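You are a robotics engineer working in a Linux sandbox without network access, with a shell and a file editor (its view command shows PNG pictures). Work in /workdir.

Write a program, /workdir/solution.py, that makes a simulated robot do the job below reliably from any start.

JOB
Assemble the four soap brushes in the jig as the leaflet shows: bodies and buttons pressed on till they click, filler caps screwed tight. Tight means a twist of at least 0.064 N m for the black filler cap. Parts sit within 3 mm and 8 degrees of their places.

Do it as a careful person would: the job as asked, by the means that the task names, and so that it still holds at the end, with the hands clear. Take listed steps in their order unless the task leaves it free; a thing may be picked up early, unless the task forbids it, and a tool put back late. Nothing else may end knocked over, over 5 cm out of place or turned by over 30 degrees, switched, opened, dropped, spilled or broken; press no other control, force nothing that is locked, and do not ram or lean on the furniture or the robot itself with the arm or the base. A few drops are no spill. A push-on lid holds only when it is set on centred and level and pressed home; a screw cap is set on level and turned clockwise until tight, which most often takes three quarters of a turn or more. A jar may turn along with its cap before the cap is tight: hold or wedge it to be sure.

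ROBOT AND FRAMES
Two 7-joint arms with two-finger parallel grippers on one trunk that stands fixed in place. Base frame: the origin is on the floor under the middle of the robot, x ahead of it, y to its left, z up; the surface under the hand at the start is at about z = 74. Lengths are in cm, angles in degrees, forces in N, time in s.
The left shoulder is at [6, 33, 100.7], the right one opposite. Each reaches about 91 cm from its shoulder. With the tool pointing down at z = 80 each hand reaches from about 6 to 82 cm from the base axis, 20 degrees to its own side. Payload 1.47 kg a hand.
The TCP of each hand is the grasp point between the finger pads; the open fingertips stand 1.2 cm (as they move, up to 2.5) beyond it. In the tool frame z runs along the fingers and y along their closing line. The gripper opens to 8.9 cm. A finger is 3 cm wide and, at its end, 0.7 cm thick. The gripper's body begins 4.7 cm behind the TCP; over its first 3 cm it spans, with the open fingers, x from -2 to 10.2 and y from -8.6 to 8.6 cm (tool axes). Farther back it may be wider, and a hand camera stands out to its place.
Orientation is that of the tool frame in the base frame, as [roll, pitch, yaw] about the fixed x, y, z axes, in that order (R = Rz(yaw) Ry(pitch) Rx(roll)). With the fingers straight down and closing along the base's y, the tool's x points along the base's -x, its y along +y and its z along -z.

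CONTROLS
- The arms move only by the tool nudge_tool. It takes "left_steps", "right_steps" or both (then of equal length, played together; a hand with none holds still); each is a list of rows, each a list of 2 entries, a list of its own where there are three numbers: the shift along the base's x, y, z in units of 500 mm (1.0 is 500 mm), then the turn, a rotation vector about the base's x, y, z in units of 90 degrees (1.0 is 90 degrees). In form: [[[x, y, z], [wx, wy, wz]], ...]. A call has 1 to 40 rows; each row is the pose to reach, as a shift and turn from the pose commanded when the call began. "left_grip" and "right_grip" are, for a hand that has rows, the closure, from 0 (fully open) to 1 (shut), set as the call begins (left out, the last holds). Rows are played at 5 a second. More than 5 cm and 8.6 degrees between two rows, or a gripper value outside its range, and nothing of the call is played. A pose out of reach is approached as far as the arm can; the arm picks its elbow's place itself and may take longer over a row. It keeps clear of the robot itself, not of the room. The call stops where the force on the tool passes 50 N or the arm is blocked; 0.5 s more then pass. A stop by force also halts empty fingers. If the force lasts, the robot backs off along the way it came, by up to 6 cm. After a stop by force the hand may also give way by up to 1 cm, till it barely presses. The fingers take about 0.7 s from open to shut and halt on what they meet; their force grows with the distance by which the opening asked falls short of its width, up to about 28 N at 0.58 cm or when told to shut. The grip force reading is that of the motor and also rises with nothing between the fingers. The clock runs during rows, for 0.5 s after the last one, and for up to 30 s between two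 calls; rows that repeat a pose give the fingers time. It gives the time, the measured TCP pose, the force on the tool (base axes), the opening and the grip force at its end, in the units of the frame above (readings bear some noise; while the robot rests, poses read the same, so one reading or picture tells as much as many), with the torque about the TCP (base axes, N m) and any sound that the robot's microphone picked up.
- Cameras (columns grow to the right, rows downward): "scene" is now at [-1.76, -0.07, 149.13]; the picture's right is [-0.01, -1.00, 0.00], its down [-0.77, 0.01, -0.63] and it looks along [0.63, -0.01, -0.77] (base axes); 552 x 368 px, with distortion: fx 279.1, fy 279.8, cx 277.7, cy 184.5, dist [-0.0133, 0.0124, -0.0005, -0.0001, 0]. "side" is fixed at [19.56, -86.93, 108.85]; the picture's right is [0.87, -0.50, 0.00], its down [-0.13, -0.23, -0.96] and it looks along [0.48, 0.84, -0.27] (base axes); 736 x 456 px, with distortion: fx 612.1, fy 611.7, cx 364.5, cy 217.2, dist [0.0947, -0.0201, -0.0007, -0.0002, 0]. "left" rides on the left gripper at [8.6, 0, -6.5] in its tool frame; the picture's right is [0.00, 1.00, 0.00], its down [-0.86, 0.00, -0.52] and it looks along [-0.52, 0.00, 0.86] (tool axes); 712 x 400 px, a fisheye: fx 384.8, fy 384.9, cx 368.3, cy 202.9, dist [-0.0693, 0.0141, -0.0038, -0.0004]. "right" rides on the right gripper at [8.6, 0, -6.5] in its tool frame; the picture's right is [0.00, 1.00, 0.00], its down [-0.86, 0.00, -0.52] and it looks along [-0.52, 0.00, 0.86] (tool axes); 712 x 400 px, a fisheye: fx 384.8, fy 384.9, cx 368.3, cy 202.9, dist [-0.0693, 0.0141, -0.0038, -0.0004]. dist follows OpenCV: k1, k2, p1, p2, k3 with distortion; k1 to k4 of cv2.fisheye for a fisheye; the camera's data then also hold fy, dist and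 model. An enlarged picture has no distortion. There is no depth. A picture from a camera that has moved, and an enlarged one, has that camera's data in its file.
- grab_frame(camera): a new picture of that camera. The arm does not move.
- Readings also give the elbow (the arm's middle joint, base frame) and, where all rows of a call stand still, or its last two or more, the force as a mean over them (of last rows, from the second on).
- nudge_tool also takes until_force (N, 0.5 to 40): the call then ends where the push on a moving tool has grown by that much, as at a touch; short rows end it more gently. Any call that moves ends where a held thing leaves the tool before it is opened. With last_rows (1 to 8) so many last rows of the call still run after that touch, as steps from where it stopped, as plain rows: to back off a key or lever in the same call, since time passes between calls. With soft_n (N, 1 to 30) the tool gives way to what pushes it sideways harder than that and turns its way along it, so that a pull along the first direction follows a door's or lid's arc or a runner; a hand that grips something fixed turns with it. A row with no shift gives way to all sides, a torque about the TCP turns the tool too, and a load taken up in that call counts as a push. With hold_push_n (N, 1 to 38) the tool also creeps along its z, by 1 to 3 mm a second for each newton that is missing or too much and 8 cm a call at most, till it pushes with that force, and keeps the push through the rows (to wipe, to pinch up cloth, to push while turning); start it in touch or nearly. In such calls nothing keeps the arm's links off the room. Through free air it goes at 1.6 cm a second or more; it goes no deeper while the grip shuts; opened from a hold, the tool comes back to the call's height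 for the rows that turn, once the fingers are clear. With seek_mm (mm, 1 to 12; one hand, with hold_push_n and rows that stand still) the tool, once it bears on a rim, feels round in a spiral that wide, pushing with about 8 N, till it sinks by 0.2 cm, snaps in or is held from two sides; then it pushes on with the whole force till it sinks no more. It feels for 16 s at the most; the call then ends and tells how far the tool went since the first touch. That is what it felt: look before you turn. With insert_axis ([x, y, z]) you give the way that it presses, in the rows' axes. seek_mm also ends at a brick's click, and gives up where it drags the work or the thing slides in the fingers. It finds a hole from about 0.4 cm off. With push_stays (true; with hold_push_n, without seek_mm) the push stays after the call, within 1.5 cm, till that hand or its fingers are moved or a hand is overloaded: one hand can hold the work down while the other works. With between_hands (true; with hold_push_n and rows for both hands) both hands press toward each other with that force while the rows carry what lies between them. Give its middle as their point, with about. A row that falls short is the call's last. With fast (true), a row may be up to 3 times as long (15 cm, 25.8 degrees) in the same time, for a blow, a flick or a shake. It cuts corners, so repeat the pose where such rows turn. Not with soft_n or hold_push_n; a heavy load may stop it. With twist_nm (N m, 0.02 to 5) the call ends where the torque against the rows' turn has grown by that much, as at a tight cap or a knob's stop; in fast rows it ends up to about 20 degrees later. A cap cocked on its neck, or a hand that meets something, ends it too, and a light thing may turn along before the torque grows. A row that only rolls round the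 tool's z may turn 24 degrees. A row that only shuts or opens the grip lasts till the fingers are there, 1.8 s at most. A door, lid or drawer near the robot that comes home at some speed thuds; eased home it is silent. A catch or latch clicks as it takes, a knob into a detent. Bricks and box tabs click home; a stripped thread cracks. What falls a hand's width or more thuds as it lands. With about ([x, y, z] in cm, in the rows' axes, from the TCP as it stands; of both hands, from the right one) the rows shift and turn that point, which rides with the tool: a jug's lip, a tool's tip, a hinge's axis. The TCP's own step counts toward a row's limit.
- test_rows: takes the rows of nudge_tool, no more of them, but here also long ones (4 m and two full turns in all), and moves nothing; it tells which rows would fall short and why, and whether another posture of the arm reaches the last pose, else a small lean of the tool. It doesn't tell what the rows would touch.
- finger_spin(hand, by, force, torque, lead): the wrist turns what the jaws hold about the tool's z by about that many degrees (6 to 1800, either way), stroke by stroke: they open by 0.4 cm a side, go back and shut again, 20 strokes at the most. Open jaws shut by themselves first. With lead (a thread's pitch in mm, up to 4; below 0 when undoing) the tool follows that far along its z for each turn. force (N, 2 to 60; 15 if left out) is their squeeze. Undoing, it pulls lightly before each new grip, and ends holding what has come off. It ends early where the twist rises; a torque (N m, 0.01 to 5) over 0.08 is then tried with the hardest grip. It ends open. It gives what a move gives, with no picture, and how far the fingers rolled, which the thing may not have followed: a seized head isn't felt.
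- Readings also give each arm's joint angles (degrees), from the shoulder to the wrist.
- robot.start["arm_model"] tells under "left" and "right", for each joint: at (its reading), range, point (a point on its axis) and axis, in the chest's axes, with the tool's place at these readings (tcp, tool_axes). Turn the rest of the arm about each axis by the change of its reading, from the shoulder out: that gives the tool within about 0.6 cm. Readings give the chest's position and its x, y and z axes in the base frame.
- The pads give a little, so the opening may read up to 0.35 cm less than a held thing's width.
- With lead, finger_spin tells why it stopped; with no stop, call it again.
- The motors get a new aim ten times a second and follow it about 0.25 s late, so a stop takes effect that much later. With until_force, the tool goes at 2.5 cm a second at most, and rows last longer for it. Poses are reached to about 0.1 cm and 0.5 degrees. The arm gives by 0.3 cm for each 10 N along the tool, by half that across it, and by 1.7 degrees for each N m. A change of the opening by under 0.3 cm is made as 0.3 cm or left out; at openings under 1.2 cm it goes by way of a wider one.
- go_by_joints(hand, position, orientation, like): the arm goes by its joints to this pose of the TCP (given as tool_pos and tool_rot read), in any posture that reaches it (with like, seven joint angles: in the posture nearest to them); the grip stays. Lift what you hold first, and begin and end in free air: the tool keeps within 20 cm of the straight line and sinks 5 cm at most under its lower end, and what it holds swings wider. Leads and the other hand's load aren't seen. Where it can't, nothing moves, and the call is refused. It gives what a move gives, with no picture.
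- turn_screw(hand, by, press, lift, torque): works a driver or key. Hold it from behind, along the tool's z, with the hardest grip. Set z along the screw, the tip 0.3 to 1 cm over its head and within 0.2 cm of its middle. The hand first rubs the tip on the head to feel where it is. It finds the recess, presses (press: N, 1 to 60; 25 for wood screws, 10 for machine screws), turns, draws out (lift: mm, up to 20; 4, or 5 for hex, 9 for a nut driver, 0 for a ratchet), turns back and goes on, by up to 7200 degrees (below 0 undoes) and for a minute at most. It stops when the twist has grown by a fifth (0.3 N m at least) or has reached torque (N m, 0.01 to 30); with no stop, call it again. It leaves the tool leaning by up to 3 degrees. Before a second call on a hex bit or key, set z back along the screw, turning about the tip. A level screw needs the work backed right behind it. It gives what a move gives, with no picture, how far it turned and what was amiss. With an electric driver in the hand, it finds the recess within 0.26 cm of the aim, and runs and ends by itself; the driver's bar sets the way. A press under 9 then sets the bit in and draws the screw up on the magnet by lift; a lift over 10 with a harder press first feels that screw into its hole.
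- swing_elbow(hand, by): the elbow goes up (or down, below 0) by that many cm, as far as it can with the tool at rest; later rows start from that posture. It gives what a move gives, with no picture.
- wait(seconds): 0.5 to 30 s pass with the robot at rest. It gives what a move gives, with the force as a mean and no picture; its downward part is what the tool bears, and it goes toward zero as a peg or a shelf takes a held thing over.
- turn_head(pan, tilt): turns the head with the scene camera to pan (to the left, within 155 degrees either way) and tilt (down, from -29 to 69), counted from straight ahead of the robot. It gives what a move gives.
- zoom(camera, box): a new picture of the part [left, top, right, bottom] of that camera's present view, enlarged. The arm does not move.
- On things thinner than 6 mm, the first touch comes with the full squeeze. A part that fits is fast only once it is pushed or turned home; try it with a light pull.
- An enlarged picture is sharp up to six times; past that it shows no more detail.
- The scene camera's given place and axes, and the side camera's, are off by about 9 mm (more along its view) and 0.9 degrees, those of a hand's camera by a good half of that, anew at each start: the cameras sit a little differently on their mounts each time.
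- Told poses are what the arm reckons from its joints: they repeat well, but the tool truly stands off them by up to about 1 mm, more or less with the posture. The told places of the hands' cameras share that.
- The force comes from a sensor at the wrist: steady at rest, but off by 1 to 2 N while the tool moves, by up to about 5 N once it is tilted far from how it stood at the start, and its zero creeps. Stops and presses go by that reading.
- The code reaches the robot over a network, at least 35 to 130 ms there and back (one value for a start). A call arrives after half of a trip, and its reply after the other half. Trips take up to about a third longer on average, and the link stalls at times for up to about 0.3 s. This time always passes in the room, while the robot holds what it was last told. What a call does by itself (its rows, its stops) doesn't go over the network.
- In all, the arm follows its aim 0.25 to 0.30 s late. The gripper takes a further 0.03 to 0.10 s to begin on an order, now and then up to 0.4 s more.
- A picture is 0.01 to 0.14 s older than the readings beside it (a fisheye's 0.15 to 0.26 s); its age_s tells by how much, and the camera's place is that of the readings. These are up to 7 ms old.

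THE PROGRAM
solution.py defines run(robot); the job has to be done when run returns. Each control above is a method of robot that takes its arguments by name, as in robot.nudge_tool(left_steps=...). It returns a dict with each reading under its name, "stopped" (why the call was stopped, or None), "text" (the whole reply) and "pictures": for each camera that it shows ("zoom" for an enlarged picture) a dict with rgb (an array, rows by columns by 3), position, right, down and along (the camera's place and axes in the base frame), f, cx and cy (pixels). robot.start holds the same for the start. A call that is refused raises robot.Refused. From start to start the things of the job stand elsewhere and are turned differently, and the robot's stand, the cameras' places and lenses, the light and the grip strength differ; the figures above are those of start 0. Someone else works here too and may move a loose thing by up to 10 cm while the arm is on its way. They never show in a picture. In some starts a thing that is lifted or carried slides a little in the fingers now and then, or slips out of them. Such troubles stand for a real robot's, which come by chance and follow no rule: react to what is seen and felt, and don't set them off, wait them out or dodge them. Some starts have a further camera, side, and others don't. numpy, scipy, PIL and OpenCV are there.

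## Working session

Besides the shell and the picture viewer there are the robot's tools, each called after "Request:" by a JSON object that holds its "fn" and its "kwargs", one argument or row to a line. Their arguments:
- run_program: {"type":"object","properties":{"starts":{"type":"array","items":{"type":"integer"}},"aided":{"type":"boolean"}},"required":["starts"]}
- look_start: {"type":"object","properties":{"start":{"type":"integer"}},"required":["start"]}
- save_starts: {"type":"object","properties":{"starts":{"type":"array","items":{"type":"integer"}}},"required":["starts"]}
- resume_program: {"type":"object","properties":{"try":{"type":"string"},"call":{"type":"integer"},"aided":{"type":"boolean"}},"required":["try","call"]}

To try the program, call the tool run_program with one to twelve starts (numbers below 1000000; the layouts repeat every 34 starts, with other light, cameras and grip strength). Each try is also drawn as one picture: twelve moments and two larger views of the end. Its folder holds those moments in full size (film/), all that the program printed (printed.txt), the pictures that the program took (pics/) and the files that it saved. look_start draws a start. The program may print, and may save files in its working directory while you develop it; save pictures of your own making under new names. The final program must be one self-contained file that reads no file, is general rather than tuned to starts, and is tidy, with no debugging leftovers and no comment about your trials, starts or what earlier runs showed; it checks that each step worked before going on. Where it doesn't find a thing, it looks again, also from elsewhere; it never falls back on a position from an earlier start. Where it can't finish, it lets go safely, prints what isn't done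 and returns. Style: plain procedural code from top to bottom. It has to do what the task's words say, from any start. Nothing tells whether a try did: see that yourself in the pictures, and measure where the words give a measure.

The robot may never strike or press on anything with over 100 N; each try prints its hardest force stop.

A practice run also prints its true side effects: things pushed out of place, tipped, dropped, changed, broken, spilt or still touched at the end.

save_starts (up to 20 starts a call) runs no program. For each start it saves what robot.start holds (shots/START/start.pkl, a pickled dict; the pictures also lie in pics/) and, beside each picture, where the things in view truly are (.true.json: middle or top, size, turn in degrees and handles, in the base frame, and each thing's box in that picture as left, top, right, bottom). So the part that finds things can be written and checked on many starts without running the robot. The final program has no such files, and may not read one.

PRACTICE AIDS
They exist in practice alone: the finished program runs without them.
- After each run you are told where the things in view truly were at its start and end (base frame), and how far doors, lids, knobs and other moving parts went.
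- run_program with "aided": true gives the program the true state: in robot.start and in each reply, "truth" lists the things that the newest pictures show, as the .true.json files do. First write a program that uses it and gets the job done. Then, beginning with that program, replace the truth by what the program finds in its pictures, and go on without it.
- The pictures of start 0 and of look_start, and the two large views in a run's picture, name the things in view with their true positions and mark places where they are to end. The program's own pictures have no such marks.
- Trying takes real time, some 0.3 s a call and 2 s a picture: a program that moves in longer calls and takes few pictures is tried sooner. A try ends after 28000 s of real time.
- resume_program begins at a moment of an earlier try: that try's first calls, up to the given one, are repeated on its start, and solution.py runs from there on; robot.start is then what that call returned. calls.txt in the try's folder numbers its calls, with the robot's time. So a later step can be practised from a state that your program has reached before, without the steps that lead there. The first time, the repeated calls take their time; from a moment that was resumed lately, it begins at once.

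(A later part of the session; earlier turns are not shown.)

```bash
cd /workdir && cp -r src dev/src_020b && cat src/10_core.py src/20_camera.py
```

```text
"""Assembles four soap brushes in their jig, in the order of the leaflet.

Lengths are in cm, angles in degrees, forces in N. A pose is a 4 x 4 matrix. The jig's frame has
its origin on the plate in the middle of the row of pockets, with x toward the cradles. A part's
frame has its origin in the middle of its underside (a body's: under its bore), with z upward.
"""
import cv2
import numpy as np
from scipy import ndimage
from scipy.optimize import least_squares
from scipy.spatial.transform import Rotation

HANDS = ("left", "right")
SHOULDER = {"left": np.array([6.0, 33.0, 100.7]), "right": np.array([6.0, -33.0, 100.7])}
FULL_OPENING = 8.88
UP = np.array([0.0, 0.0, 1.0])
HUES = {"green": 122.0, "blue": 211.0, "pink": 341.0, "yellow": 49.0, "orange": 17.0}
BRUSH_COLOURS = ("green", "blue", "pink", "yellow")
KINDS = ("pad", "body", "plunger", "button", "cap")
ROUND = {"plunger": "white", "button": "orange", "cap": "black"}

TABLE_Z = 74.0
PLATE_HEIGHT = 2.1
MAT_HEIGHT = 0.9
STATION_Y = (9.9, 3.3, -3.3, -9.9)
LABEL_X = -3.72
NECK_X = 11.2

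state = {}


# ---------------------------------------------------------------- geometry

def turn(axis, angle):
    """Rotation matrix about a named base axis or about a vector."""
    if isinstance(axis, str):
        axis = np.eye(3)["xyz".index(axis)]
    return Rotation.from_rotvec(np.asarray(axis, float) * angle, degrees=True).as_matrix()


def pose_of(position=(0, 0, 0), rotation=np.eye(3)):
    pose = np.eye(4)
    pose[:3, :3], pose[:3, 3] = rotation, position
    return pose


def shifted(pose, shift):
    return pose_of(pose[:3, 3] + shift, pose[:3, :3])


def inverse(pose):
    return np.linalg.inv(pose)


def carried(pose, points):
    """Points given in a frame, expressed outside it. Takes one pose or a stack of them."""
    points = np.asarray(points, float)
    origin = pose[..., :3, 3] if points.ndim == 1 else pose[..., None, :3, 3]
    return points @ np.swapaxes(pose[..., :3, :3], -1, -2) + origin


def unit(vectors):
    return vectors / np.maximum(np.linalg.norm(vectors, axis=-1, keepdims=True), 1e-9)


def wrap(angle):
    return (angle + 180.0) % 360.0 - 180.0


def heading(vectors):
    return np.degrees(np.arctan2(vectors[..., 1], vectors[..., 0]))


def angle_between(first, second):
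    return np.degrees(np.arccos(np.clip(np.sum(first * second, axis=-1), -1.0, 1.0)))


def rotation_vector(rotation):
    return Rotation.from_matrix(rotation).as_rotvec(degrees=True)


def tool_rotation(yaw, tilt=0.0):
    """Fingers down with the camera on the side that yaw points to; tilt swings them that way."""
    return turn("z", yaw) @ turn("y", -tilt) @ np.diag([1.0, -1.0, -1.0])


def fingertip(width):
    """How far the fingertips stand beyond the TCP at an opening."""
    return np.interp(width, [0, 1.2, 2.2, 3.2, 4, 5, 7, FULL_OPENING],
                     [2.46, 2.53, 2.53, 2.5, 2.44, 2.27, 1.89, 1.24])


CAMERA_MOUNT = pose_of([8.62, 0.0, -6.45], turn("y", -31.2) @ turn("z", 90))


# ---------------------------------------------------------------- moving the arms

def command(name, **arguments):
    state["reply"] = getattr(state["robot"], name)(**arguments)
    return state["reply"]


def reading(hand, name):
    return np.array(state["reply"][hand + "_" + name], float)


def tool_pose(hand):
    rotation = Rotation.from_euler("xyz", reading(hand, "tool_rot"), degrees=True)
    return pose_of(reading(hand, "tool_pos"), rotation.as_matrix())


def rows_for(poses, base):
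    return [[((pose[:3, 3] - base[:3, 3]) / 50).tolist(),
             (rotation_vector(pose[:3, :3] @ base[:3, :3].T) / 90).tolist()] for pose in poses]


def play(hand, poses, width=None, loaded=False, **options):
    """Plays poses as rows and keeps track of the commanded pose. Returns why it stopped, if so."""
    if width is not None:
        options[hand + "_grip"] = float(np.clip(1 - width / FULL_OPENING, 0, 1))
    options[hand + "_steps"] = rows_for(poses, state["aim"][hand])
    reply = command("nudge_tool", **options)
    state["clicked"] |= "heard: snap" in reply["text"]
    error = tool_pose(hand)[:3, 3] - poses[-1][:3, 3]
    twist = rotation_vector(tool_pose(hand)[:3, :3] @ poses[-1][:3, :3].T)
    astray = np.linalg.norm(error) > 0.5 or np.linalg.norm(twist) > 4
    pressing = loaded or astray and np.linalg.norm(reading(hand, "contact_force")) > 6
    if reply["stopped"] or ("out of reach" in reply["text"] if pressing else astray):
        if not reply["stopped"]: log("      SHORT", error, twist, reading(hand, "joint angles"))  # DEV
        state["aim"][hand], state["trust"][hand] = tool_pose(hand), 1
        return reply["stopped"] or "fell short"
    state["aim"][hand] = poses[-1]
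    if pressing and not loaded:
        log("      BLOCKED", error, twist, reading(hand, "contact_force"))
        return "blocked"
    if not loaded:
        state["trust"][hand] = min(state["trust"][hand] + 1, 4)
        share = 1 / state["trust"][hand]
        state["aim"][hand] = pose_of(poses[-1][:3, 3] + share * error,
                                     turn(twist, share / 2) @ poses[-1][:3, :3])
    return None


def lean_and_yaw(pose):
    """Splits the tool's orientation into a lean (a level rotation vector) and a yaw."""
    axis = np.cross(-UP, pose[:3, 2])
    lean = unit(axis) * angle_between(-UP, pose[:3, 2])
    return lean, heading(turn(lean, -1) @ pose[:3, 0])


def between(hand, start, end, step=4.0, wrist=0.0):
    """Rows from start to end. The yaw goes the way round that keeps the last joint in range."""
    (lean0, yaw0), (lean1, yaw1) = lean_and_yaw(start), lean_and_yaw(end)
    bearing0, bearing1 = (heading(pose[:3, 3] - SHOULDER[hand]) for pose in (start, end))
    yaw0 = bearing0 + wrist + wrap(yaw0 - bearing0 - wrist)
    yaw1 = bearing1 + wrap(yaw1 - bearing1)
    if abs(wrap(yaw1 - yaw0)) < 20:
        yaw1 = yaw0 + wrap(yaw1 - yaw0)
    way = end[:3, 3] - start[:3, 3]
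    count = int(max(np.linalg.norm(way) / step,
                    np.hypot(np.linalg.norm(lean1 - lean0), yaw1 - yaw0) / 7.5)) + 1
    return [pose_of(start[:3, 3] + way * share,
                    turn(lean0 + (lean1 - lean0) * share, 1)
                    @ tool_rotation(yaw0 + (yaw1 - yaw0) * share))
            for share in np.arange(1, count + 1) / count]


def move(hand, *waypoints, width=None, settle=0, step=4.0):
    """Goes through free air by straight legs. Returns why it stopped, if it did."""
    wrist = reading(hand, "joint angles")[6] * (1 if hand == "left" else -1)
    poses, start = [], state["aim"][hand]
    for waypoint in waypoints:
        leg = between(hand, start, waypoint, step, wrist if abs(wrist) > 120 else 0.0)
        if len(leg) > 2:
            leg = (between(hand, start, leg[0], step / 2, wrist) + leg[1:-1]
                   + between(hand, leg[-2], waypoint, step / 2.5))
        poses += leg
        start = waypoint
    poses += [start] * settle
    while poses:
        turns = [np.linalg.norm(row[1]) for row in rows_for(poses[:40], state["aim"][hand])]
        count = next((index for index, size in enumerate(turns) if size > 1.8), len(turns))
        stopped = play(hand, poses[:count], width)
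        if stopped:
            return stopped
        poses = poses[count:]
    return None


def swing_to(hand, pose):
    """Goes by the joints into the posture with the elbow up, which rows alone would drift away from."""
    side, bearing = (1 if hand == "right" else -1), heading(pose[:3, 3] - SHOULDER[hand])
    like = [side * bearing, 0, 0, 120, 0, 70, side * wrap(bearing - lean_and_yaw(pose)[1])]
    try:
        command("go_by_joints", hand=hand, position=pose[:3, 3].tolist(), like=[float(angle) for angle in like],
                orientation=Rotation.from_matrix(pose[:3, :3]).as_euler("xyz", degrees=True).tolist())
        log("      swing", hand, tool_pose(hand)[:3, 3], reading(hand, "joint angles"))
        state["aim"][hand], state["trust"][hand] = tool_pose(hand), 1
    except state["robot"].Refused:
        log("      SWING REFUSED", hand, tool_pose(hand)[:3, 3], reading(hand, "joint angles"), traceback.format_exc()[-200:])
        move(hand, pose)


def wound_up(hand, limits):
    """Whether one of the four joints that turn about the arm's length has gone beyond its limit."""
    return np.any(np.abs(reading(hand, "joint angles")[::2]) > limits)


def set_width(hand, width):
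    return play(hand, [state["aim"][hand]], width, loaded=True)


# ---------------------------------------------------------------- cameras

def view_of(camera, picture):
    """A picture with its camera's corrected pose and with its colour cast taken out."""
    axes = np.array([picture["right"], picture["down"], picture["along"]], float).T
    told = pose_of(picture["position"], Rotation.from_matrix(axes).as_matrix())
    return {"camera": camera, "told": told, "pose": told @ state["mount_error"][camera],
            "image": picture["rgb"].astype(np.float32) * state["white"][camera],
            "focal": np.array([picture["f"], picture.get("fy", picture["f"])]),
            "middle": np.array([picture["cx"], picture["cy"]]),
            "model": picture.get("model"), "dist": picture.get("dist")}


def project(view, points):
    local = (np.asarray(points, float) - view["pose"][:3, 3]) @ view["pose"][:3, :3]
    flat = local[..., :2] / np.maximum(local[..., 2:], 1e-3)
    radius = np.maximum(np.linalg.norm(flat, axis=-1, keepdims=True), 1e-9)
    if view["model"] == "fisheye":
        angle = np.arctan(radius)
        flat = flat * angle / radius * np.polyval([*view["dist"][::-1], 1.0], angle ** 2)
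    elif view["model"]:
        flat = flat * np.polyval([view["dist"][1], view["dist"][0], 1.0], radius ** 2)
    return flat * view["focal"] + view["middle"]


def in_picture(view, pixels, margin=2):
    size = np.array(view["image"].shape[1::-1])
    return np.all((pixels > margin) & (pixels < size - 1 - margin), axis=-1)


def sample(image, pixels, border=cv2.BORDER_REPLICATE):
    """Reads an image at a two-dimensional array of pixels."""
    pixels = np.clip(pixels, -5000, 5000).astype(np.float32)
    return cv2.remap(image, pixels[..., 0], pixels[..., 1], cv2.INTER_LINEAR, borderMode=border)


def take(camera, points=None):
    """A new picture; with points, enlarged on them. A hand's picture is placed by its tool's readings."""
    robot, lens = state["robot"], state["lens"][camera]
    told = tool_pose(camera) @ CAMERA_MOUNT if camera in HANDS else lens["told"]
    if points is None:
        picture = robot.grab_frame(camera=camera)["pictures"][camera]
    else:
        pixels = project(dict(lens, pose=told @ state["mount_error"][camera]), points)
        size = np.array(lens["image"].shape[1::-1])
        low = np.clip(pixels.min(0), 0, size - 40)
        high = np.clip(pixels.max(0), low + 40, size)
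        picture = robot.zoom(camera=camera, box=[int(value) for value in (*low, *high)])["pictures"]["zoom"]
    if camera in HANDS:
        state["offsets"][camera].append(told[:3, 3] - picture["position"])
        picture = dict(picture, position=picture["position"] + np.median(state["offsets"][camera][-7:], axis=0))
        log("      mount", camera, state["offsets"][camera][-1], told[:3, 3])
    view = view_of(camera, picture)
    if points is None:
        state["lens"][camera] = view
    return view


def around(point, radius):
    return point + radius * np.vstack([np.eye(3), -np.eye(3)])


def floor_grid(frame, xs, ys, height, cell):
    """A level grid of points in a frame; rows run along its x, columns along its y."""
    x, y = np.meshgrid(np.arange(*xs, cell), np.arange(*ys, cell), indexing="ij")
    return carried(frame, np.stack([x, y, np.full(x.shape, height)], -1).reshape(-1, 3)).reshape(*x.shape, 3)


def from_above(view, grid):
    return sample(view["image"], project(view, grid), cv2.BORDER_CONSTANT)


def blur(image, sigma):
    return cv2.GaussianBlur(image.astype(np.float32), (0, 0), sigma)


def ramp(values, low, high):
    return np.clip((values - low) / (high - low), 0, 1)


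def hue_and_saturation(image):
    """Brightness beyond that of matt plastic counts as sheen and does not lessen the saturation."""
    hsv = cv2.cvtColor(np.maximum(image, 1).astype(np.float32), cv2.COLOR_RGB2HSV)
    return hsv[..., 0], hsv[..., 1] * hsv[..., 2] / (np.minimum(hsv[..., 2], 150) + 8)


def colour_mask(image, colour):
    """How much each pixel looks like the plastic of that colour, from 0 to 1."""
    hue, saturation = hue_and_saturation(image)
    if colour == "black":
        return ramp(image[..., 0], 105, 80) * ramp(image[..., 0] / (image[..., 2] + 6), 1.3, 1.1)
    if colour == "white":
        return ramp(image[..., 0], 70, 95) * ramp(saturation, 0.32, 0.22)
    spread, least = {"green": (45, 0.15), "blue": (28, 0.30), "pink": (22, 0.2),
                     "yellow": (13, 0.42), "orange": (16, 0.58)}[colour]
    return (ramp(np.abs(wrap(hue - HUES[colour])), spread + 4, spread - 4)
            * ramp(saturation, least - 0.05, least + 0.05))


# ---------------------------------------------------------------- finding the jig

def label_points(jig):
    return carried(jig, [[LABEL_X, y, 0.05] for y in STATION_Y])


def tint_of(image):
    """Colour without brightness; a colour cast only adds a constant to it."""
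    logs = np.log(image + 12)
    return logs - logs.mean(-1, keepdims=True)


def label_tints():
    """The direction in which each label's colour differs from grey, one column a colour."""
    hsv = np.float32([[[HUES[colour], 0.5, 200] for colour in BRUSH_COLOURS]])
    return unit(tint_of(cv2.cvtColor(hsv, cv2.COLOR_HSV2RGB)[0])).T


def search_jig(view):
    """Finds the row of four coloured labels, each before a dark pocket. Returns how clear it is and the jig's pose."""
    cell, best = 0.2, (0.0, None)
    for yaw in range(-30, 31, 3):
        frame = pose_of([60, 0, TABLE_Z + PLATE_HEIGHT], turn("z", yaw))
        grid = floor_grid(frame, (-35, 35), (-50, 50), 0, cell)
        image = cv2.blur(from_above(view, grid), (11, 3))
        tint, level = tint_of(image) @ label_tints(), np.log(image.mean(-1) + 12)
        beside = [np.roll(tint, shift, (0, 1)) for shift in ((0, 16), (0, -16), (8, 0), (-8, 0))]
        wall = np.min([np.roll(level, -behind, 0) for behind in range(5, 10)], axis=0)
        floor = np.max([np.roll(level, -behind, 0) for behind in range(14, 26, 2)], axis=0)
        label = (tint - np.max(beside, axis=0)) * ramp(floor - wall, 0.3, 0.7)[..., None]
        stations = np.array([np.roll(label, -round(y / cell), 1) for y in STATION_Y])
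        row = np.minimum(stations.max(-1).min(0), stations.max(0).min(-1))
        if row.max() > best[0]:
            middle = grid[np.unravel_index(row.argmax(), row.shape)]
            best = (row.max(), pose_of(middle, frame[:3, :3]) @ pose_of([-LABEL_X, 0, 0]))
    return best


def find_labels(view, jig, slack):
    """The pixel and the colour of each label that is wholly seen within slack of its place."""
    cell, found = 0.04, {}
    for index, y in enumerate(STATION_Y):
        eye = carried(inverse(jig), view["pose"][:3, 3])
        grid = floor_grid(jig, (LABEL_X - 1 - slack, LABEL_X + 1 + slack), (y - 3.2, y + 3.2), 0.05, cell)
        if eye[0] - LABEL_X > 0.36 * eye[2] or not in_picture(view, project(view, grid[40:-40, 30:-30])).all():
            continue
        image = blur(from_above(view, grid), 1.5)
        shade = image / np.maximum(image.mean(-1, keepdims=True), 0.6 * np.percentile(image, 75))
        shade -= shade.mean(-1, keepdims=True)
        strengths = (shade - np.median(shade, axis=(0, 1))) @ label_tints()
        for colour, strength in zip(BRUSH_COLOURS, np.moveaxis(strengths, -1, 0)):
            level = np.sort(strength, axis=None)[-int(1.2 / cell ** 2)]
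            count, _, boxes, middles = cv2.connectedComponentsWithStats(np.uint8(strength > 0.55 * level))
            for box, middle in zip(boxes[1:count] * cell, middles[1:count]):
                whole = 2.5 < box[2] < 3.3 and 0.7 < box[3] < 1.6 and box[4] * cell > 0.7 * box[2] * box[3]
                if whole and level > found.get(index, (0.1,))[0]:
                    point = sample(grid.astype(np.float32), middle[None, None])[0, 0]
                    found[index] = (level, project(view, point), colour)
    return {index: label[1:] for index, label in found.items()}


def mount_pose(error):
    return pose_of(error[:3], turn(error[3:6], 1))


def fit_mount(views, labels, jig, jig_is_known):
    """Fits a camera's mounting error, and the jig's pose unless it is known, to the labels' pixels."""
    def jig_pose(values):
        return pose_of(jig[:3, 3] + values[6:9], turn("z", values[9]) @ jig[:3, :3])

    def misfit(values):
        points, gaps = label_points(jig_pose(values)), []
        for view, found in zip(views, labels):
            pixels = project(dict(view, pose=view["told"] @ mount_pose(values)), points)
            gaps += [pixels[index] - pixel for index, (pixel, _) in found.items()]
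        spread = [0.5] * 6 + ([0.001] * 4 if jig_is_known else [5, 5, 0.04, 5])
        return np.concatenate(gaps + [0.5 * values / spread])

    result = least_squares(misfit, np.zeros(10), loss="soft_l1")
    return mount_pose(result.x), jig_pose(result.x), np.median(np.abs(result.fun[:-10]))


def balance_white(camera, views, jig):
    """Sets a camera's colour gains so that the mat beside the jig shows as a faintly blue mid grey."""
    colours = []
    for view in views:
        grid = floor_grid(jig, (-6, 16), (-41, 41), MAT_HEIGHT - PLATE_HEIGHT, 0.5)
        beside = np.abs(carried(inverse(jig), grid.reshape(-1, 3))[:, 1]) > 16
        image = from_above(view, grid).reshape(-1, 3)
        colours.append(image[beside & (image.min(-1) > 50)])
    mat = np.concatenate(colours)
    tint, level = np.median(tint_of(mat), axis=0), np.median(mat.mean(-1))
    state["white"][camera] *= np.float32([0.955, 1.01, 1.035] / np.exp(1.1 * tint) * 125 / level)
```

```bash
cd /workdir && cat src/30_space.py src/40_bench.py
```

```text
# ---------------------------------------------------------------- room to move

def box_corners(xs, ys, zs):
    return np.array([[x, y, z] for x in xs for y in ys for z in zs], float)


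def disc_corners(radius, zs, x=0.0, y=0.0):
    angles = np.radians(np.arange(0, 360, 30))
    return np.array([[x + radius * np.cos(a), y + radius * np.sin(a), z] for a in angles for z in zs])


MAT_Z, FLOOR_Z = MAT_HEIGHT - PLATE_HEIGHT, -PLATE_HEIGHT
MAT = box_corners((-6.2, 17.2), (-42, 42), (FLOOR_Z, MAT_Z))
PLATE = box_corners((-4.4, 15.4), (-13.7, 13.7), (MAT_Z, 0))
FENCES = [box_corners((-5.1, 16.1), (-5, 5), (MAT_Z, -0.3)), box_corners((0.5, 10.5), (-14.4, 14.4), (MAT_Z, -0.3))]
POCKETS = [box_corners((-2.78, 2.78), (y - 1.98, y + 1.98), (0, 1.05)) for y in STATION_Y]
CRADLES = [box_corners((10.3, 12.1), (y - 2.1, y + 2.1), (0, 3.25)) for y in STATION_Y]
HOLDERS = [disc_corners(0.95, (MAT_Z, MAT_Z + 0.45), 6.5, -19.4 - 5.8 * index) for index in range(4)]
BINS = [box_corners((20.5, 46), (26, 60), (FLOOR_Z, 8.5)), box_corners((-10, 18), (46, 66), (FLOOR_Z, 4.5))]
BLOCKS = {
    "pad": [box_corners((-2.3, 2.3), (-1.5, 1.5), (0, 2.2)), disc_corners(0.6, (2.2, 2.6))],
    "body": [box_corners((-2.7, 3), (-1.72, 1.72), (0, 2)), box_corners((3, 13.35), (-1.5, 1.5), (0, 2)),
             disc_corners(0.7, (2, 2.8), NECK_X)],
    "plunger": [disc_corners(0.6, (0, 2.4))],
    "button": [disc_corners(1.1, (0, 1.3))],
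    "cap": [disc_corners(1.1, (0, 1.4))],
}
MIDDLE = {"pad": np.array([0, 0, 1.85]), "body": np.array([5.3, 0, 1.0]), "plunger": np.array([0, 0, 1.2]),
          "button": np.array([0, 0, 0.65]), "cap": np.array([0, 0, 0.7])}
PARKED = {hand: pose_of([34, 1.45 * SHOULDER[hand][1], 103], tool_rotation(0, 10)) for hand in HANDS}
READY = {hand: pose_of([60, 0.75 * SHOULDER[hand][1], 94], tool_rotation(0)) for hand in HANDS}
EASY_LIMITS, LOADED_LIMITS = (110, 85, 125, 165), (140, 140, 140, 168)
MAP_CELL, MAP_CORNER, MAP_SIZE = 0.1, np.array([-45.0, -75.0]), (920, 1500)


def map_cells(points):
    bench = state["bench"]
    flat = (points[..., :2] - bench[:2, 3]) @ bench[:2, :2]
    return np.clip(np.rint((flat - MAP_CORNER) / MAP_CELL), 0, np.array(MAP_SIZE) - 1).astype(np.int32)


def height_map(blocks):
    """Heights above the floor of the table with convex blocks standing on it."""
    heights = np.full(MAP_SIZE, state["bench"][2, 3] + FLOOR_Z, np.float32)
    for block in sorted(blocks, key=lambda corners: corners[:, 2].max()):
        hull = cv2.convexHull(np.ascontiguousarray(map_cells(block)[:, ::-1]))
        cv2.fillConvexPoly(heights, hull, float(block[:, 2].max()))
    return heights


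def height_at(heights, points):
    cells = map_cells(points)
    return heights[cells[..., 0], cells[..., 1]]


def middle_of(part):
    return carried(part["pose"], MIDDLE[part["kind"]])


def blocks_of(part):
    return [carried(part["pose"], block) for block in BLOCKS[part["kind"]]]


def leaflet_blocks():
    """The leaflet that leans behind the jig, as a flight of steps."""
    return [box_corners((25 + 0.42 * rise, 46), (state["leaflet end"], 27), (FLOOR_Z, FLOOR_Z + rise + 1.5))
            for rise in np.arange(0, 28, 1.5)]


def obstacles(*ignored):
    """Height maps of all but the ignored parts, widened by a narrow, a middling and a wide margin."""
    blocks = [carried(state["bench"], block)
              for block in [MAT, PLATE] + FENCES + POCKETS + CRADLES + HOLDERS + BINS + leaflet_blocks()]
    for part in state["parts"]:
        if not any(part is other for other in ignored):
            blocks += blocks_of(part)
    heights = height_map(blocks)
    return [cv2.dilate(heights, cv2.getStructuringElement(cv2.MORPH_ELLIPSE, (size, size))) for size in (3, 9, 17)]


def finger_points(narrow, wide):
    """The outside of both fingers as they move between two openings, in the tool's frame."""
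    tip, points = fingertip(narrow), []
    for side in (-1, 1):
        for y in np.linspace(narrow / 2, wide / 2 + 0.72, 3):
            points += [[x, side * y, tip] for x in np.linspace(-1.5, 1.5, 7)]
            points += [[x, side * y, tip - back] for x in (-1.5, 1.5) for back in (0.6, 1.2, 2, 3)]
        points += [[x, side * (wide / 2 + 1.45), tip - back] for x in (-1.3, -0.45, 0.45, 1.3) for back in (0.95, 2.4)]
    return np.array(points)


def hand_points(wide):
    """The outside of the knuckles, the gripper's body, the camera and the wrist, in the tool's frame."""
    points = [[x, y, z] for z, out in ((-1.2, 2.7), (-3, 4.2)) for x in (-1.9, 1.9)
              for y in np.linspace(-wide / 2 - out, wide / 2 + out, 7)]
    points += [[x, y, z] for z in (-4.7, -7.7) for x in (-2, 2) for y in np.linspace(-1, 1, 9) * (4.6 + wide / 2)]
    points += [[x, y, z] for z in (-4.7, -8) for x in (6, 10.2) for y in (-3, -1, 1, 3)]
    points += [[-5.9, y, z] for y in (-1.8, 1.8) for z in (-8, -12)]
    return np.vstack([points, disc_corners(3.9, (-9, -12)), disc_corners(5.5, (-15,)), disc_corners(6.5, (-20,))])


def clearance(poses, points, heights):
    """How far the lowest of the points stays above the map at each pose."""
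    placed = carried(poses, points)
    return np.min(placed[..., 2] - height_at(heights, placed), axis=-1)


def stretch(hand, poses):
    """Distance from the shoulder to the wrist, which is 64.9 when the arm is straight."""
    to_shoulder = SHOULDER[hand] - carried(poses, [0, 0, -24.7])
    along = np.sum(to_shoulder * poses[..., :3, 2], axis=-1)
    return np.hypot(along, np.sqrt(np.sum(to_shoulder ** 2, axis=-1) - along ** 2) - 7.6)


def strain(hand, poses):
    """How awkward poses are for an arm; infinite where it should not go."""
    length = stretch(hand, poses)
    outward = poses[..., :3, 3] - SHOULDER[hand]
    wind = np.abs(wrap(heading(poses[..., :3, 0] + poses[..., :3, 2] * poses[..., 2:3, 0]) - heading(outward)))
    lean = angle_between(poses[..., :3, 2], -UP)
    across = heading(outward) * (1 if hand == "right" else -1)
    cost = (3 * ramp(length, 61, 64.3) ** 2 + ramp(length, 36, 26) + 3 * ramp(length, 26, 15) + (wind / 110) ** 2
            + (lean / 40) ** 2 + 2 * ramp(wind, 125, 155) + 3 * ramp(across, 40, 70))
    forward = np.abs(wrap(heading(poses[..., :3, 2]) - heading(outward))) < 45
    most_wind = np.maximum(np.interp(lean, [25, 45], [155, 60]), 115 * forward)
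    return np.where((length < 64.3) & (length > 15.5) & (wind < most_wind) & (lean < 57), cost, np.inf)


def pass_over(hand, goal, width=None, load=None, settle=0):
    """Goes to a pose, over whatever lies between. The load is the part in the hand."""
    start, opening = state["aim"][hand], max(float(reading(hand, "width")), width or 0)
    points = [finger_points(0, opening), hand_points(opening)]
    if load:
        points += [carried(load["grasp"], block) for block in BLOCKS[load["kind"]]]
    way = np.array(between(hand, start, goal, step=0.7))
    way = np.array([step for pair in zip([start, *way], way) for step in between(hand, *pair, step=0.35)])
    heights = obstacles(load)[2]
    if np.linalg.norm(goal[:2, 3] - start[:2, 3]) > 5:
        heights = np.maximum(heights, state["bench"][2, 3] + MAT_Z + 2.2)
    lack = 1.2 - clearance(way, np.vstack(points), heights)
    height = np.max(np.where(lack > 0, way[:, 2, 3] + lack, 0))
    corners = [shifted(pose, UP * (height - pose[2, 3])) for pose in (start, goal) if height > pose[2, 3] + 0.2]
    return move(hand, *corners, goal, width=width, settle=settle)


def park(load=None):
    """Takes the busy hand to its side of the table, out of the other's way and of the head's view."""
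    hand, state["busy"] = state["busy"], None
    if hand:
        pass_over(hand, (PARKED if wound_up(hand, EASY_LIMITS) else READY)[hand], load=load)
        swing_to(hand, PARKED[hand])


def travel(hand, goal, width=None, load=None, settle=1):
    """Gives a hand its turn and takes it to a pose; once more from its parking place if the arm winds itself up."""
    for last in (False, True):
        if state["busy"] != hand:
            park()
            swing_to(hand, READY[hand])
            state["busy"] = hand
        stopped = pass_over(hand, goal, width, load, settle)
        if last or not wound_up(hand, LOADED_LIMITS if load else EASY_LIMITS):
            return stopped
        log("WOUND UP", hand, bool(load), goal[:3, 3], reading(hand, "joint angles"))
        park(load)


def eye_pose(point, yaw, tilt, distance, above):
    """The tool pose that has a point so many degrees above the middle of the hand's picture."""
    rotation = tool_rotation(yaw, tilt)
    sight = rotation @ CAMERA_MOUNT[:3, :3] @ turn("x", above)[:, 2]
    return pose_of(point - sight * distance - rotation @ CAMERA_MOUNT[:3, 3], rotation)


def viewpoint(hand, point, distance, earlier=()):
    """A clear pose to look at a point from, at an angle to the earlier views."""
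    bearing = heading(point - SHOULDER[hand])
    poses = np.array([eye_pose(point, bearing + yaw, tilt, distance, above) for yaw in range(-75, 76, 15)
                      for tilt in range(0, 46, 9) for above in (-8, 0, 8, 15)])
    sights = unit(carried(poses, CAMERA_MOUNT[:3, 3]) - point)
    points = np.vstack([finger_points(FULL_OPENING, FULL_OPENING), hand_points(FULL_OPENING)])
    heights = np.maximum(obstacles()[2], state["bench"][2, 3] + MAT_Z + 2)
    cost = strain(hand, poses) + ((angle_between(sights, UP) - 27) / 12) ** 2
    cost += np.where(clearance(poses, points, heights) < 1.5, np.inf, 0) + 3 * ramp(stretch(hand, poses), 60, 63)
    lines = point + sights[:, None] * np.arange(3.0, 12.0, 0.5)[:, None]
    cost += 5 * np.any(lines[..., 2] < height_at(heights, lines), axis=1)
    for view in earlier:
        cost += 6 * ramp(angle_between(sights, unit(view["pose"][:3, 3] - point)), 36, 0)
    return poses[np.argmin(cost)] if np.isfinite(cost.min()) else None


def looking_hand(point, distance):
    """The nearer of the hands that can look at a point; the busy one is favoured."""
    return min(HANDS, key=lambda hand: (viewpoint(hand, point, distance) is None,
                                        np.linalg.norm(point - SHOULDER[hand]) - 4 * (hand == state["busy"])))


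def look(hand, point, radius, distance, earlier=()):
    """An enlarged picture of a place from a new viewpoint, or None if there is no such viewpoint."""
    pose = viewpoint(hand, point, distance, earlier)
    if pose is None:
        return None
    travel(hand, pose, width=FULL_OPENING, settle=2)
    return take(hand, around(point, radius))


# ---------------------------------------------------------------- getting to know the bench

def find_jig():
    """The jig's rough pose as the head sees it. The head turns if the labels are not in view."""
    for pan, tilt in ((None, None), (0, 48), (25, 48), (-25, 48)):
        if pan is not None:
            command("turn_head", pan=pan, tilt=tilt)
        take("scene")
        view = take("scene", box_corners((40, 85), (-30, 40), (TABLE_Z,)))
        clearness, jig = search_jig(view)
        if clearness > 0.07:
            balance_white("scene", [view], jig)
            return jig
    return None


def calibrate_hand(hand, jig):
    """Looks at the labels from several sides to learn how the hand's camera sits and where the jig is."""
    side = 1 if hand == "right" else -1
    target = carried(jig, [LABEL_X, -3 * side, 0])
    views, labels = [], []
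    for yaw, tilt, distance, above in ((0, 35, 27, 15), (-40, 22, 22, 5), (0, 38, 19, -8),
                                       (0, 0, 17, 20), (55, 5, 20, 18), (95, 0, 25, 6)):
        pose = eye_pose(target, heading(jig[:3, 0]) + side * yaw, tilt, distance, above)
        pose = shifted(pose, unit(SHOULDER[hand] - pose[:3, 3]) * max(0, stretch(hand, pose) - 62))
        travel(hand, pose, settle=3)
        views.append(take(hand))
        if len(views) == 1:
            jig = settle_jig(views[0], jig)
            target = carried(jig, [LABEL_X, -3 * side, 0])
        labels.append(find_labels(views[-1], jig, 1.2))
    if min(sum(station in found for found in labels) for station in range(4)) < 2:
        return False
    balance_white(hand, views, jig)
    state["mount_error"][hand], state["jig"][hand], misfit = fit_mount(views, labels, jig, False)
    state["labels"] += labels
    log("cal", hand, misfit, [len(found) for found in labels], state["jig"][hand][:3, 3], heading(state["jig"][hand][:3, 0]))
    return misfit < 1.0


def settle_jig(view, jig):
    """The jig's pose as a nearer picture has it, if that shows the labels clearly."""
    clearness, nearer = search_jig(view)
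    return nearer if clearness > 0.07 else jig


def calibrate_head(rough):
    """Makes the head's camera agree with the hands about where the labels are."""
    view = take("scene", carried(rough, box_corners((-10, 10), (-16, 16), (0,))))
    labels = find_labels(view, rough, 1.5)
    state["mount_error"]["scene"] = fit_mount([view], [labels], state["bench"], True)[0]
    return len(labels) >= 2


def find_leaflet_end():
    """Where the leaflet behind the jig ends on the right: a little beyond the last of its upright lines."""
    cell, ys = 0.1, (-38, 0)
    grid = floor_grid(state["bench"] @ pose_of([26.5, 0, FLOOR_Z], turn("y", -67)), (3, 8), ys, 0, cell)
    logs = np.log(blur(from_above(take("scene", grid.reshape(-1, 3)), grid), 1.5) + 12)
    lines = np.median(np.linalg.norm(np.gradient(logs, axis=1), axis=-1), axis=0)
    log("leaflet", ys[0] + cell * np.argmax(lines > 0.3 * lines.max()) - 2, lines.max())
    return ys[0] + cell * np.argmax(lines > 0.3 * lines.max()) - 2


def read_labels():
    """The colour of each station's label, or None unless there is one of each colour."""
    votes = np.array([[sum(found.get(station, (None, None))[1] == colour for found in state["labels"])
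                       for colour in BRUSH_COLOURS] for station in range(4)])
    colours = [BRUSH_COLOURS[index] for index in votes.argmax(1)]
    return colours if len(set(colours)) == 4 else None


def prepare(robot):
    """Parks the hands, finds the jig and calibrates the cameras. Returns whether all that worked."""
    cameras = HANDS + ("scene",)
    state.clear()
    state.update(robot=robot, reply=robot.start, clicked=False, busy=None, parts=[], lost=[], leads=[], labels=[], jig={},
                 turned=[0.0] * len(STATION_Y), mount_error={camera: np.eye(4) for camera in cameras},
                 white={camera: np.ones(3, np.float32) for camera in cameras})
    state["leaflet end"] = -32.0
    state["aim"] = {hand: tool_pose(hand) for hand in HANDS}
    state["trust"] = {hand: 2 for hand in HANDS}
    state["offsets"] = {hand: [] for hand in HANDS}
    state["lens"] = {camera: view_of(camera, robot.start["pictures"][camera]) for camera in cameras}
    for hand in HANDS:
        move(hand, PARKED[hand])
        swing_to(hand, PARKED[hand])
    rough = find_jig()
    if rough is None:
        return False
    state["bench"] = rough
    for hand in HANDS:
        if not any(calibrate_hand(hand, state["bench"]) for _ in range(2)):
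            return False
        state["bench"] = state["jig"][hand]
    park()
    state["ground"] = height_map([carried(state["bench"], block) for block in (MAT, PLATE)])
    state["lowest ground"] = cv2.erode(state["ground"], np.ones((9, 9)))
    state["colours"] = read_labels()
    if state["colours"] is None or not calibrate_head(rough):
        return False
    state["leaflet end"] = find_leaflet_end()
    return True
```

```bash
cd /workdir && cat src/35_shapes.py
```

```text
# ---------------------------------------------------------------- the parts' edges
# Edges are a table with one row for each bit of edge: its point, its direction, the normals of the
# two faces that meet there, its weight if both faces are seen, and its weight if only one is.

def circle(radius, x=0.0):
    angles = np.radians(np.arange(0, 360, 10))
    return np.column_stack([x + radius * np.cos(angles), radius * np.sin(angles), 0 * angles])


def mirrored(half):
    """A closed outline from the corners of its half on the +y side, listed from +x to -x."""
    return np.array([[x, y, 0] for x, y in half] + [[x, -y, 0] for x, y in half[::-1]], float)


def rim(outline, inset, z, slopes, crease=1.0, silhouette=1.0):
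    """A level edge round an outline. The slopes are the elevations of its faces' normals."""
    rows = []
    for start, end in zip(outline, np.roll(outline, -1, 0)):
        length, along = np.linalg.norm(end - start), unit(end - start)
        outward, count = np.cross(along, UP), int(length / 0.25) + 1
        faces = [np.cos(slope) * outward + np.sin(slope) * UP for slope in np.radians(slopes)]
        for share in (np.arange(count) + 0.5) / count:
            point = start + (end - start) * share - inset * outward + z * UP
            rows.append([*point, *along, *faces[0], *faces[1], crease * length / count, silhouette * length / count])
    return np.array(rows)


def flank(outline, low, high):
    """The upright edges at an outline's corners; they count where they are part of the silhouette."""
    outward = np.cross(unit(np.roll(outline, -1, 0) - outline), UP)
    count = int((high - low) / 0.15) + 1
    return np.array([[*(corner + (low + (high - low) * share) * UP), *UP, *before, *after, 0, (high - low) / count]
                     for corner, before, after in zip(outline, np.roll(outward, 1, 0), outward)
                     for share in (np.arange(count) + 0.5) / count])


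def drum(outline, low, high, bevels, crease):
    """An upright prism with a bevel at its lower and at its upper edge."""
    foot, top = bevels
    return np.vstack([rim(outline, foot, low, (-90, -45), crease), rim(outline, 0, low + foot, (-45, 0), 0),
                      flank(outline, low + foot, high - top),
                      rim(outline, 0, high - top, (0, 45), crease), rim(outline, top, high, (45, 90), crease)])


def slab(outline, xs, zs):
    """The corners of the piece of an upright prism that lies within xs."""
    return np.array([[x, y, z] for x, y, _ in outline if xs[0] <= x <= xs[1] for z in zs])


PAD_OUTLINE = mirrored([(2.29, 1.38), (2.17, 1.5), (-2.17, 1.5), (-2.29, 1.38)])
BODY_OUTLINE = mirrored([(13.4, 0.45), (13.1, 1.15), (12.2, 1.5), (9.0, 1.5), (6.0, 1.3), (3.6, 1.35), (1.85, 1.7),
                         (-1.7, 1.7), (-2.45, 1.2), (-2.7, 0.3)])
WINDOW_OUTLINE = mirrored([(9.25, 0.45), (8.9, 0.8), (4.85, 0.8), (4.5, 0.45)])
EDGES = {
    "pad": np.vstack([drum(PAD_OUTLINE, 1.53, 2.18, (0.1, 0.1), 0.02), rim(circle(0.43), 0, 2.6, (90, 90), 0.5),
                      rim(PAD_OUTLINE, 0.17, 1.53, (-90, 0), 0.6, 0)]),
    "body": np.vstack([drum(BODY_OUTLINE, 0, 1.98, (0.1, 0.06), 0.05), rim(WINDOW_OUTLINE, 0, 2.0, (90, 90), 0.3),
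                       rim(circle(0.68), 0, 2.0, (90, 90), 1.0), rim(circle(0.68), 0, 0, (-90, -90), 1.0),
                       rim(circle(0.41, NECK_X), 0, 2.8, (90, 90), 3.0)]),
    "plunger": np.vstack([drum(circle(0.6), 0, 2.4, (0.12, 0.08), 0.4)]
                         + [rim(circle(0.6), 0, z, (0, 0), 0.3) for z in (0.6, 0.75)]),
    "button": np.vstack([drum(circle(1.1), 0, 1.28, (0.04, 0.04), 0.1), rim(circle(0.65), 0, 0, (-90, -90), 1.5)]),
    "cap": np.vstack([drum(circle(1.08), 0, 1.39, (0.02, 0.03), 0.2), rim(circle(0.71), 0, 0, (-90, -90), 1.5)]),
}
COLOURED = {
    "pad": [slab(PAD_OUTLINE, (-3, 3), (1.55, 2.16)), disc_corners(0.52, (2.2, 2.6))],
    "body": [slab(BODY_OUTLINE, xs, (0, 2)) for xs in ((-3, 1.85), (1.85, 3.6), (3.6, 6), (6, 14))]
    + [disc_corners(0.7, (2, 2.8), NECK_X)],
}
BRISTLES = np.vstack([box_corners((-2.2, 2.2), (-1.42, 1.42), (0.05,)),
                      box_corners((-2.08, 2.08), (-1.29, 1.29), (1.5,))])


def model_of(kind, colour, xs=(-9, 99), above=-1.0):
    """What the fit needs to know of a part, or of the piece of it within xs and above a height."""
    edges = EDGES[kind]
    edges = edges[(edges[:, 0] > xs[0]) & (edges[:, 0] < xs[1]) & (edges[:, 2] > above)]
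    low, high = edges[:, :3].min(0), edges[:, :3].max(0)
    return {"kind": kind, "colour": colour, "edges": edges, "coloured": [],
            "middle": (low + high) / 2, "size": np.linalg.norm(high - low)}


# ---------------------------------------------------------------- fitting edges to pictures

AREA_WEIGHT = 2.0


def magnification(view, points):
    """Pixels for each cm at the points."""
    return view["focal"][0] / ((points - view["pose"][:3, 3]) @ view["pose"][:3, 2])


def hull_of(pixels):
    return cv2.convexHull(np.int32(np.rint(pixels * 16)))


def bristles_before(view, model, pose):
    """Whether a camera sees a pad from the side of its bristles, which then hide some of it."""
    return model["kind"] == "pad" and carried(inverse(pose), view["pose"][:3, 3])[2] < 1.5


def coloured_area(view, model, pose, corner, scale, shape):
    """Where a part's own colour would show, in a scaled picture that begins at a corner."""
    area = np.zeros(shape, np.uint8)
    layers = [(block, 1) for block in model["coloured"]] + [(BRISTLES, 0)] * int(bristles_before(view, model, pose))
    for block, value in layers:
        cv2.fillConvexPoly(area, hull_of((project(view, carried(pose, block)) - corner) * scale), value, shift=4)
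    return area


def visible_edges(view, model, pose):
    """The points, pixels, normals in the picture and weights of the bits of edge that a camera sees."""
    edges = model["edges"]
    sight = carried(inverse(pose), view["pose"][:3, 3]) - edges[:, :3]
    facing = sum(np.sum(edges[:, start:start + 3] * sight, axis=1) > 0 for start in (6, 9))
    weights = np.choose(facing, [0, edges[:, 13], edges[:, 12]])
    if bristles_before(view, model, pose):
        hull = hull_of(project(view, carried(pose, BRISTLES)))
        weights = weights * [1.0 if cv2.pointPolygonTest(hull, tuple(pixel), False) < 0 else 1e-6
                             for pixel in 16 * project(view, carried(pose, edges[:, :3]))]
    edges, weights = edges[weights > 0], weights[weights > 0]
    points = carried(pose, edges[:, :3])
    pixels = project(view, points)
    along = project(view, points + 0.01 * edges[:, 3:6] @ pose[:3, :3].T) - pixels
    weights = weights * np.linalg.norm(along, axis=1) / (0.01 * magnification(view, points))
    return points, pixels, unit(along[:, ::-1] * [1, -1]), weights


def features(view, point, colour):
    """The picture as smooth channels in which a change of colour counts more than one of brightness."""
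    if view.get("features for") != colour:
        logs = np.log(blur(view["image"], max(0.012 * magnification(view, point), 0.8)) + 20)
        level, weight = logs.mean(-1, keepdims=True), 0.45 if colour in HUES else 0.85
        view.update({"features for": colour, "features": 2.9 * (logs - level) + weight * level})
    return view["features"]


def edge_field(view, point, colour, cell):
    """A small picture of how clearly edges run at each angle and of where the colour is, and its scale."""
    scale = 1 / (cell * magnification(view, point))
    fine = cv2.resize(features(view, point, colour), None, fx=2 * scale, fy=2 * scale, interpolation=cv2.INTER_AREA)
    down, right = np.gradient(fine, axis=(0, 1))
    double = np.stack([np.sum(right ** 2 - down ** 2, -1), np.sum(2 * right * down, -1)], -1)
    field = double / (np.linalg.norm(double, axis=-1, keepdims=True) + 0.045 ** 2)
    mask = colour_mask(cv2.resize(view["image"], field.shape[1::-1], interpolation=cv2.INTER_AREA), colour)
    field *= cv2.dilate(np.float32(mask), np.ones((7, 7)))[..., None]
    field = np.dstack([blur(field, 1.6), np.float32(mask) - 0.5])
    return cv2.resize(field, None, fx=0.5, fy=0.5, interpolation=cv2.INTER_AREA), scale


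def search_poses(views, model, rotations, middles, count, handicap=0.0):
    """The few poses, among these rotations and places of the model's middle, that best explain the pictures."""
    centre, cell = middles.mean((0, 1)), np.interp(model["size"], [4, 16], [0.07, 0.13])
    fields = [edge_field(view, centre, model["colour"], cell) for view in views]
    places = [(project(view, middles) + 0.5) * scale - 0.5 for view, (_, scale) in zip(views, fields)]
    found = []
    for rotation in rotations:
        score, pose = -handicap, pose_of(centre - rotation @ model["middle"], rotation)
        for view, (field, scale), place in zip(views, fields, places):
            _, pixels, normals, weights = visible_edges(view, model, pose)
            offsets = np.int32(np.rint((pixels - project(view, centre)) * scale)).clip(-150, 150)
            reach = int(np.abs(offsets).max(initial=1))
            template = np.zeros((2 * reach + 1, 2 * reach + 1, 3), np.float32)
            double = np.column_stack([normals[:, 0] ** 2 - normals[:, 1] ** 2, 2 * normals[:, 0] * normals[:, 1]])
            np.add.at(template[..., :2], (offsets[:, 1] + reach, offsets[:, 0] + reach), double * weights[:, None])
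            corner = project(view, centre) - reach / scale
            template[..., 2] = AREA_WEIGHT * cell ** 2 * coloured_area(view, model, pose, corner, scale, template.shape[:2])
            padded = cv2.copyMakeBorder(field, reach, reach, reach, reach, cv2.BORDER_CONSTANT)
            match = cv2.matchTemplate(padded, template, cv2.TM_CCORR)
            score = score + sample(match, place, cv2.BORDER_CONSTANT) - 0.15 * weights.sum()
        found.append((score.max(), shifted(pose, middles.reshape(-1, 3)[score.argmax()] - centre)))
    return [pose for _, pose in sorted(found, key=lambda entry: -entry[0])[:count]]


def edge_gaps(view, model, pose, reach):
    """For each visible bit of edge: how far off the nearest clear edge in the picture is, and how clear."""
    channels = features(view, carried(pose, model["middle"]), model["colour"])
    points, pixels, normals, weights = visible_edges(view, model, pose)
    offsets, zoom = np.linspace(-reach, reach, 41), magnification(view, points)[:, None, None]
    line = pixels[:, None] + normals[:, None] * offsets[:, None] * zoom
    steps = [0.02 * zoom * direction[:, None] for direction in (normals, normals[:, ::-1] * [1, -1])]
    across, along = (np.linalg.norm(sample(channels, line + step) - sample(channels, line - step), axis=-1)
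                     for step in steps)
    summit = (across >= np.roll(across, 1, 1)) & (across >= np.roll(across, -1, 1)) & (np.abs(offsets) < reach)
    clear = np.maximum(across - along, 0) * summit * in_picture(view, pixels)[:, None]
    nearest = np.argmax(np.sqrt(clear) * np.exp(-(offsets / reach) ** 2), axis=1)
    clear = clear[np.arange(len(points)), nearest]
    return points, normals / zoom[:, 0], weights, offsets[nearest], clear ** 2 / (clear ** 2 + 0.06 ** 2)


def refine_pose(views, model, pose, expected=None, spread=(3, 3, 3, 60, 60, 60), axes=np.eye(3)):
    """Moves a pose onto the edges in the pictures. Returns it with the matched and the whole length of edge.

    The spread tells by how much, along and about the axes, it is likely to differ from the expected pose.
    """
    expected, middle = pose if expected is None else expected, model["middle"]
    stiffness = 0.03 / np.array(spread)[:, None] * np.kron(np.eye(2), axes.T)
    for reach in (0.25, 0.25, 0.18, 0.18, 0.12, 0.12, 0.08, 0.06, 0.06, 0.06):
        centre, rows, gaps, trust, whole = carried(pose, middle), [], [], [], 0.0
        for view in views:
            points, normals, weights, offsets, clear = edge_gaps(view, model, pose, reach)
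            slopes = np.column_stack([np.sum((project(view, points + 0.01 * axis) - project(view, points)) * normals, 1)
                                      for axis in np.eye(3)]) / 0.01
            rows.append(np.hstack([slopes, np.radians(np.cross(points - centre, slopes))]))
            gaps.append(offsets)
            trust.append(weights * clear)
            whole += weights.sum()
        rows, gaps, trust = np.vstack(rows), np.concatenate(gaps), np.concatenate(trust)
        back = np.concatenate([carried(expected, middle) - centre, rotation_vector(expected[:3, :3] @ pose[:3, :3].T)])
        change = np.zeros(6)
        for _ in range(4):
            root = np.sqrt(trust / (1 + ((gaps - rows @ change) / (0.3 * reach)) ** 2))
            change = np.linalg.lstsq(np.vstack([rows * root[:, None], stiffness]),
                                     np.concatenate([gaps * root, stiffness @ back]), rcond=None)[0]
        rotation = turn(change[3:], 1) @ pose[:3, :3]
        pose = pose_of(centre + change[:3] - rotation @ middle, rotation)
    return pose, np.sum(trust * np.exp(-(gaps / 0.05) ** 2)), whole


def lattice(centre, spans, step, axes=np.eye(3)):
    """Points round a centre, as an array with one row for each column of them."""
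    ticks = [np.arange(-round(span / step), round(span / step) + 1) * step for span in spans]
    return centre + np.stack(np.meshgrid(*ticks), -1).reshape(-1, len(ticks[2]), 3) @ axes.T


def fit_near(view, model, expected, spans, spread, axes=np.eye(3), pitches=(0,)):
    """The pose near an expected one that a picture shows, and the share of the edges that match."""
    seen = in_picture(view, project(view, carried(expected, model["edges"][:, :3])))
    model = dict(model, edges=model["edges"][seen | ~seen.any()])
    rotations = [turn(axes[:, 1], pitch) @ expected[:3, :3] for pitch in pitches]
    middles = lattice(carried(expected, model["middle"]), spans, 0.07, axes)
    starts = [expected] + search_poses([view], model, rotations, middles, 2)
    pose, matched, whole = max((refine_pose([view], model, start, expected, spread, axes) for start in starts),
                               key=lambda fit: fit[1])
    return pose, matched / whole


def leanings(tilts, step):
    """Rotations that lean the z axis by these angles, in directions about a step apart."""
    return [turn("z", yaw) @ turn("y", tilt) @ turn("z", -yaw) for tilt in tilts
            for yaw in np.linspace(0, 360, max(1, round(360 * np.sin(np.radians(tilt)) / step)), endpoint=False)]


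def likely_rotations(kind):
    """The ways in which a part most often stands or lies."""
    if kind == "body":
        return [turn("z", yaw) @ turn("y", pitch) for yaw in range(0, 360, 3) for pitch in (-9, 0, 9)]
    if kind == "pad":
        return [lean @ turn("z", spin) for lean in leanings((0, 17, 34), 22) for spin in range(0, 180, 9)]
    return leanings(range(0, 181, 15), 15)


def toppled_rotations(kind, rough):
    """The ways in which a pad may lie after a fall, or a body that lies about along the x of a rough pose."""
    if kind == "pad":
        return [lean @ turn("z", spin) for lean in leanings(range(45, 181, 19), 22) for spin in range(0, 180, 18)]
    return [turn("z", heading(rough[:3, 0]) + end + yaw) @ turn("y", pitch) @ turn("x", roll) for end in (0, 180)
            for yaw in (-7, 0, 7) for pitch in range(-27, 28, 9) for roll in range(0, 360, 30)]


def likeness(views, model, pose):
    """How much the inside of a part's outline shows the part's colour."""
    inside = carried(pose, (model["edges"][::7, :3] + model["middle"]) / 2)
    return np.mean([colour_mask(sample(view["image"], project(view, inside)[None]), model["colour"]) for view in views])


def colour_areas(view, model, pose, place):
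    """In square cm at a place: the part's coloured area, how much of it shows the colour, and how much close round it."""
    cell = 0.06
    scale = 1 / (cell * magnification(view, place))
    mask = colour_mask(cv2.resize(view["image"], None, fx=scale, fy=scale, interpolation=cv2.INTER_AREA), model["colour"])
    area = coloured_area(view, model, pose, 0.5 / scale, scale, mask.shape)
    ring = cv2.dilate(area, np.ones((17, 17))) - cv2.dilate(area, np.ones((3, 3)))
    return np.array([area.sum(), np.sum(mask * area), np.sum(mask * ring)]) * cell ** 2


def taken(part, middles):
    """Whether other parts of the same colour are known to be at these places."""
    others = [middle_of(other) for other in state["parts"]
              if other["measured"] and other["colour"] == part["colour"] and other is not part]
    return np.any(np.linalg.norm(middles[..., None, :] - np.reshape(others, (-1, 3)), axis=-1) < 0.9, axis=-1)


def judge_fit(views, part, model, pose):
    """The merit of a pose and the share of its edges that match. Each view may be a little off.

    The ends of a lying part are hard to tell apart, so it counts which way it was known to point.
    """
    fits = [refine_pose([view], model, pose, spread=(0.05, 0.05, 0.05, 0.3, 0.3, 0.3)) for view in views]
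    matched, whole = sum(fit[1] for fit in fits), sum(fit[2] for fit in fits)
    sunk = ramp(-clearance(pose, np.vstack(BLOCKS[part["kind"]]), state["lowest ground"]), 0.35, 1.0)
    unlike = ramp(likeness(views, model, pose), 0.5, 0.2) if part["kind"] in ROUND else 0.0
    share = matched / whole - 0.4 * (sunk + unlike) - taken(part, carried(pose, MIDDLE[part["kind"]]))
    merit = (share - 0.45 + 0.05 * pose[:2, 2] @ part["pose"][:2, 2]) * whole
    if model["coloured"]:
        area, within, beside = sum(colour_areas(view, model, pose, middle_of(part)) for view in views)
        merit += AREA_WEIGHT * (within - area / 2)
        state["iou"] = within / (area + beside + 0.1)  # DEV
        share += np.interp(within / (area + beside + 0.1), [0.3, 0.6, 0.8], [-0.3, 0, 0.12])
    return merit, share


def fit_loose(views, part, slack):
    """The pose of a loose part within slack of its rough place, and the share of the edges that match."""
    kind, fits = part["kind"], []
    model = dict(model_of(kind, part["colour"]), coloured=COLOURED.get(kind, []))
    middles = lattice(middle_of(part) + (0.35 * slack - 0.2) * UP, (slack, slack, 0.6 + 0.48 * slack), 0.08 + slack / 70)
    flip = pose_of(MIDDLE[kind], turn("x", 180)) @ pose_of(-MIDDLE[kind])
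    rotations = likely_rotations(kind)
    for count in (5, 12):
        for pose in search_poses(views, model, rotations, middles, count, 9.0 * taken(part, middles)) + [part["pose"]]:
            for change in (np.eye(4), flip):
                pose = refine_pose(views, model, pose @ change)[0]
                fits.append((*judge_fit(views, part, model, pose), pose))
        merit, share, pose = max(fits, key=lambda fit: fit[0])
        log("   stage", count, merit, share, desc(pose))
        if kind in ROUND or merit < -2 or share > 0.75 and angle_between(pose[:3, 2], UP) < 30:
            break
        rotations = toppled_rotations(kind, pose)
    return pose, share
```

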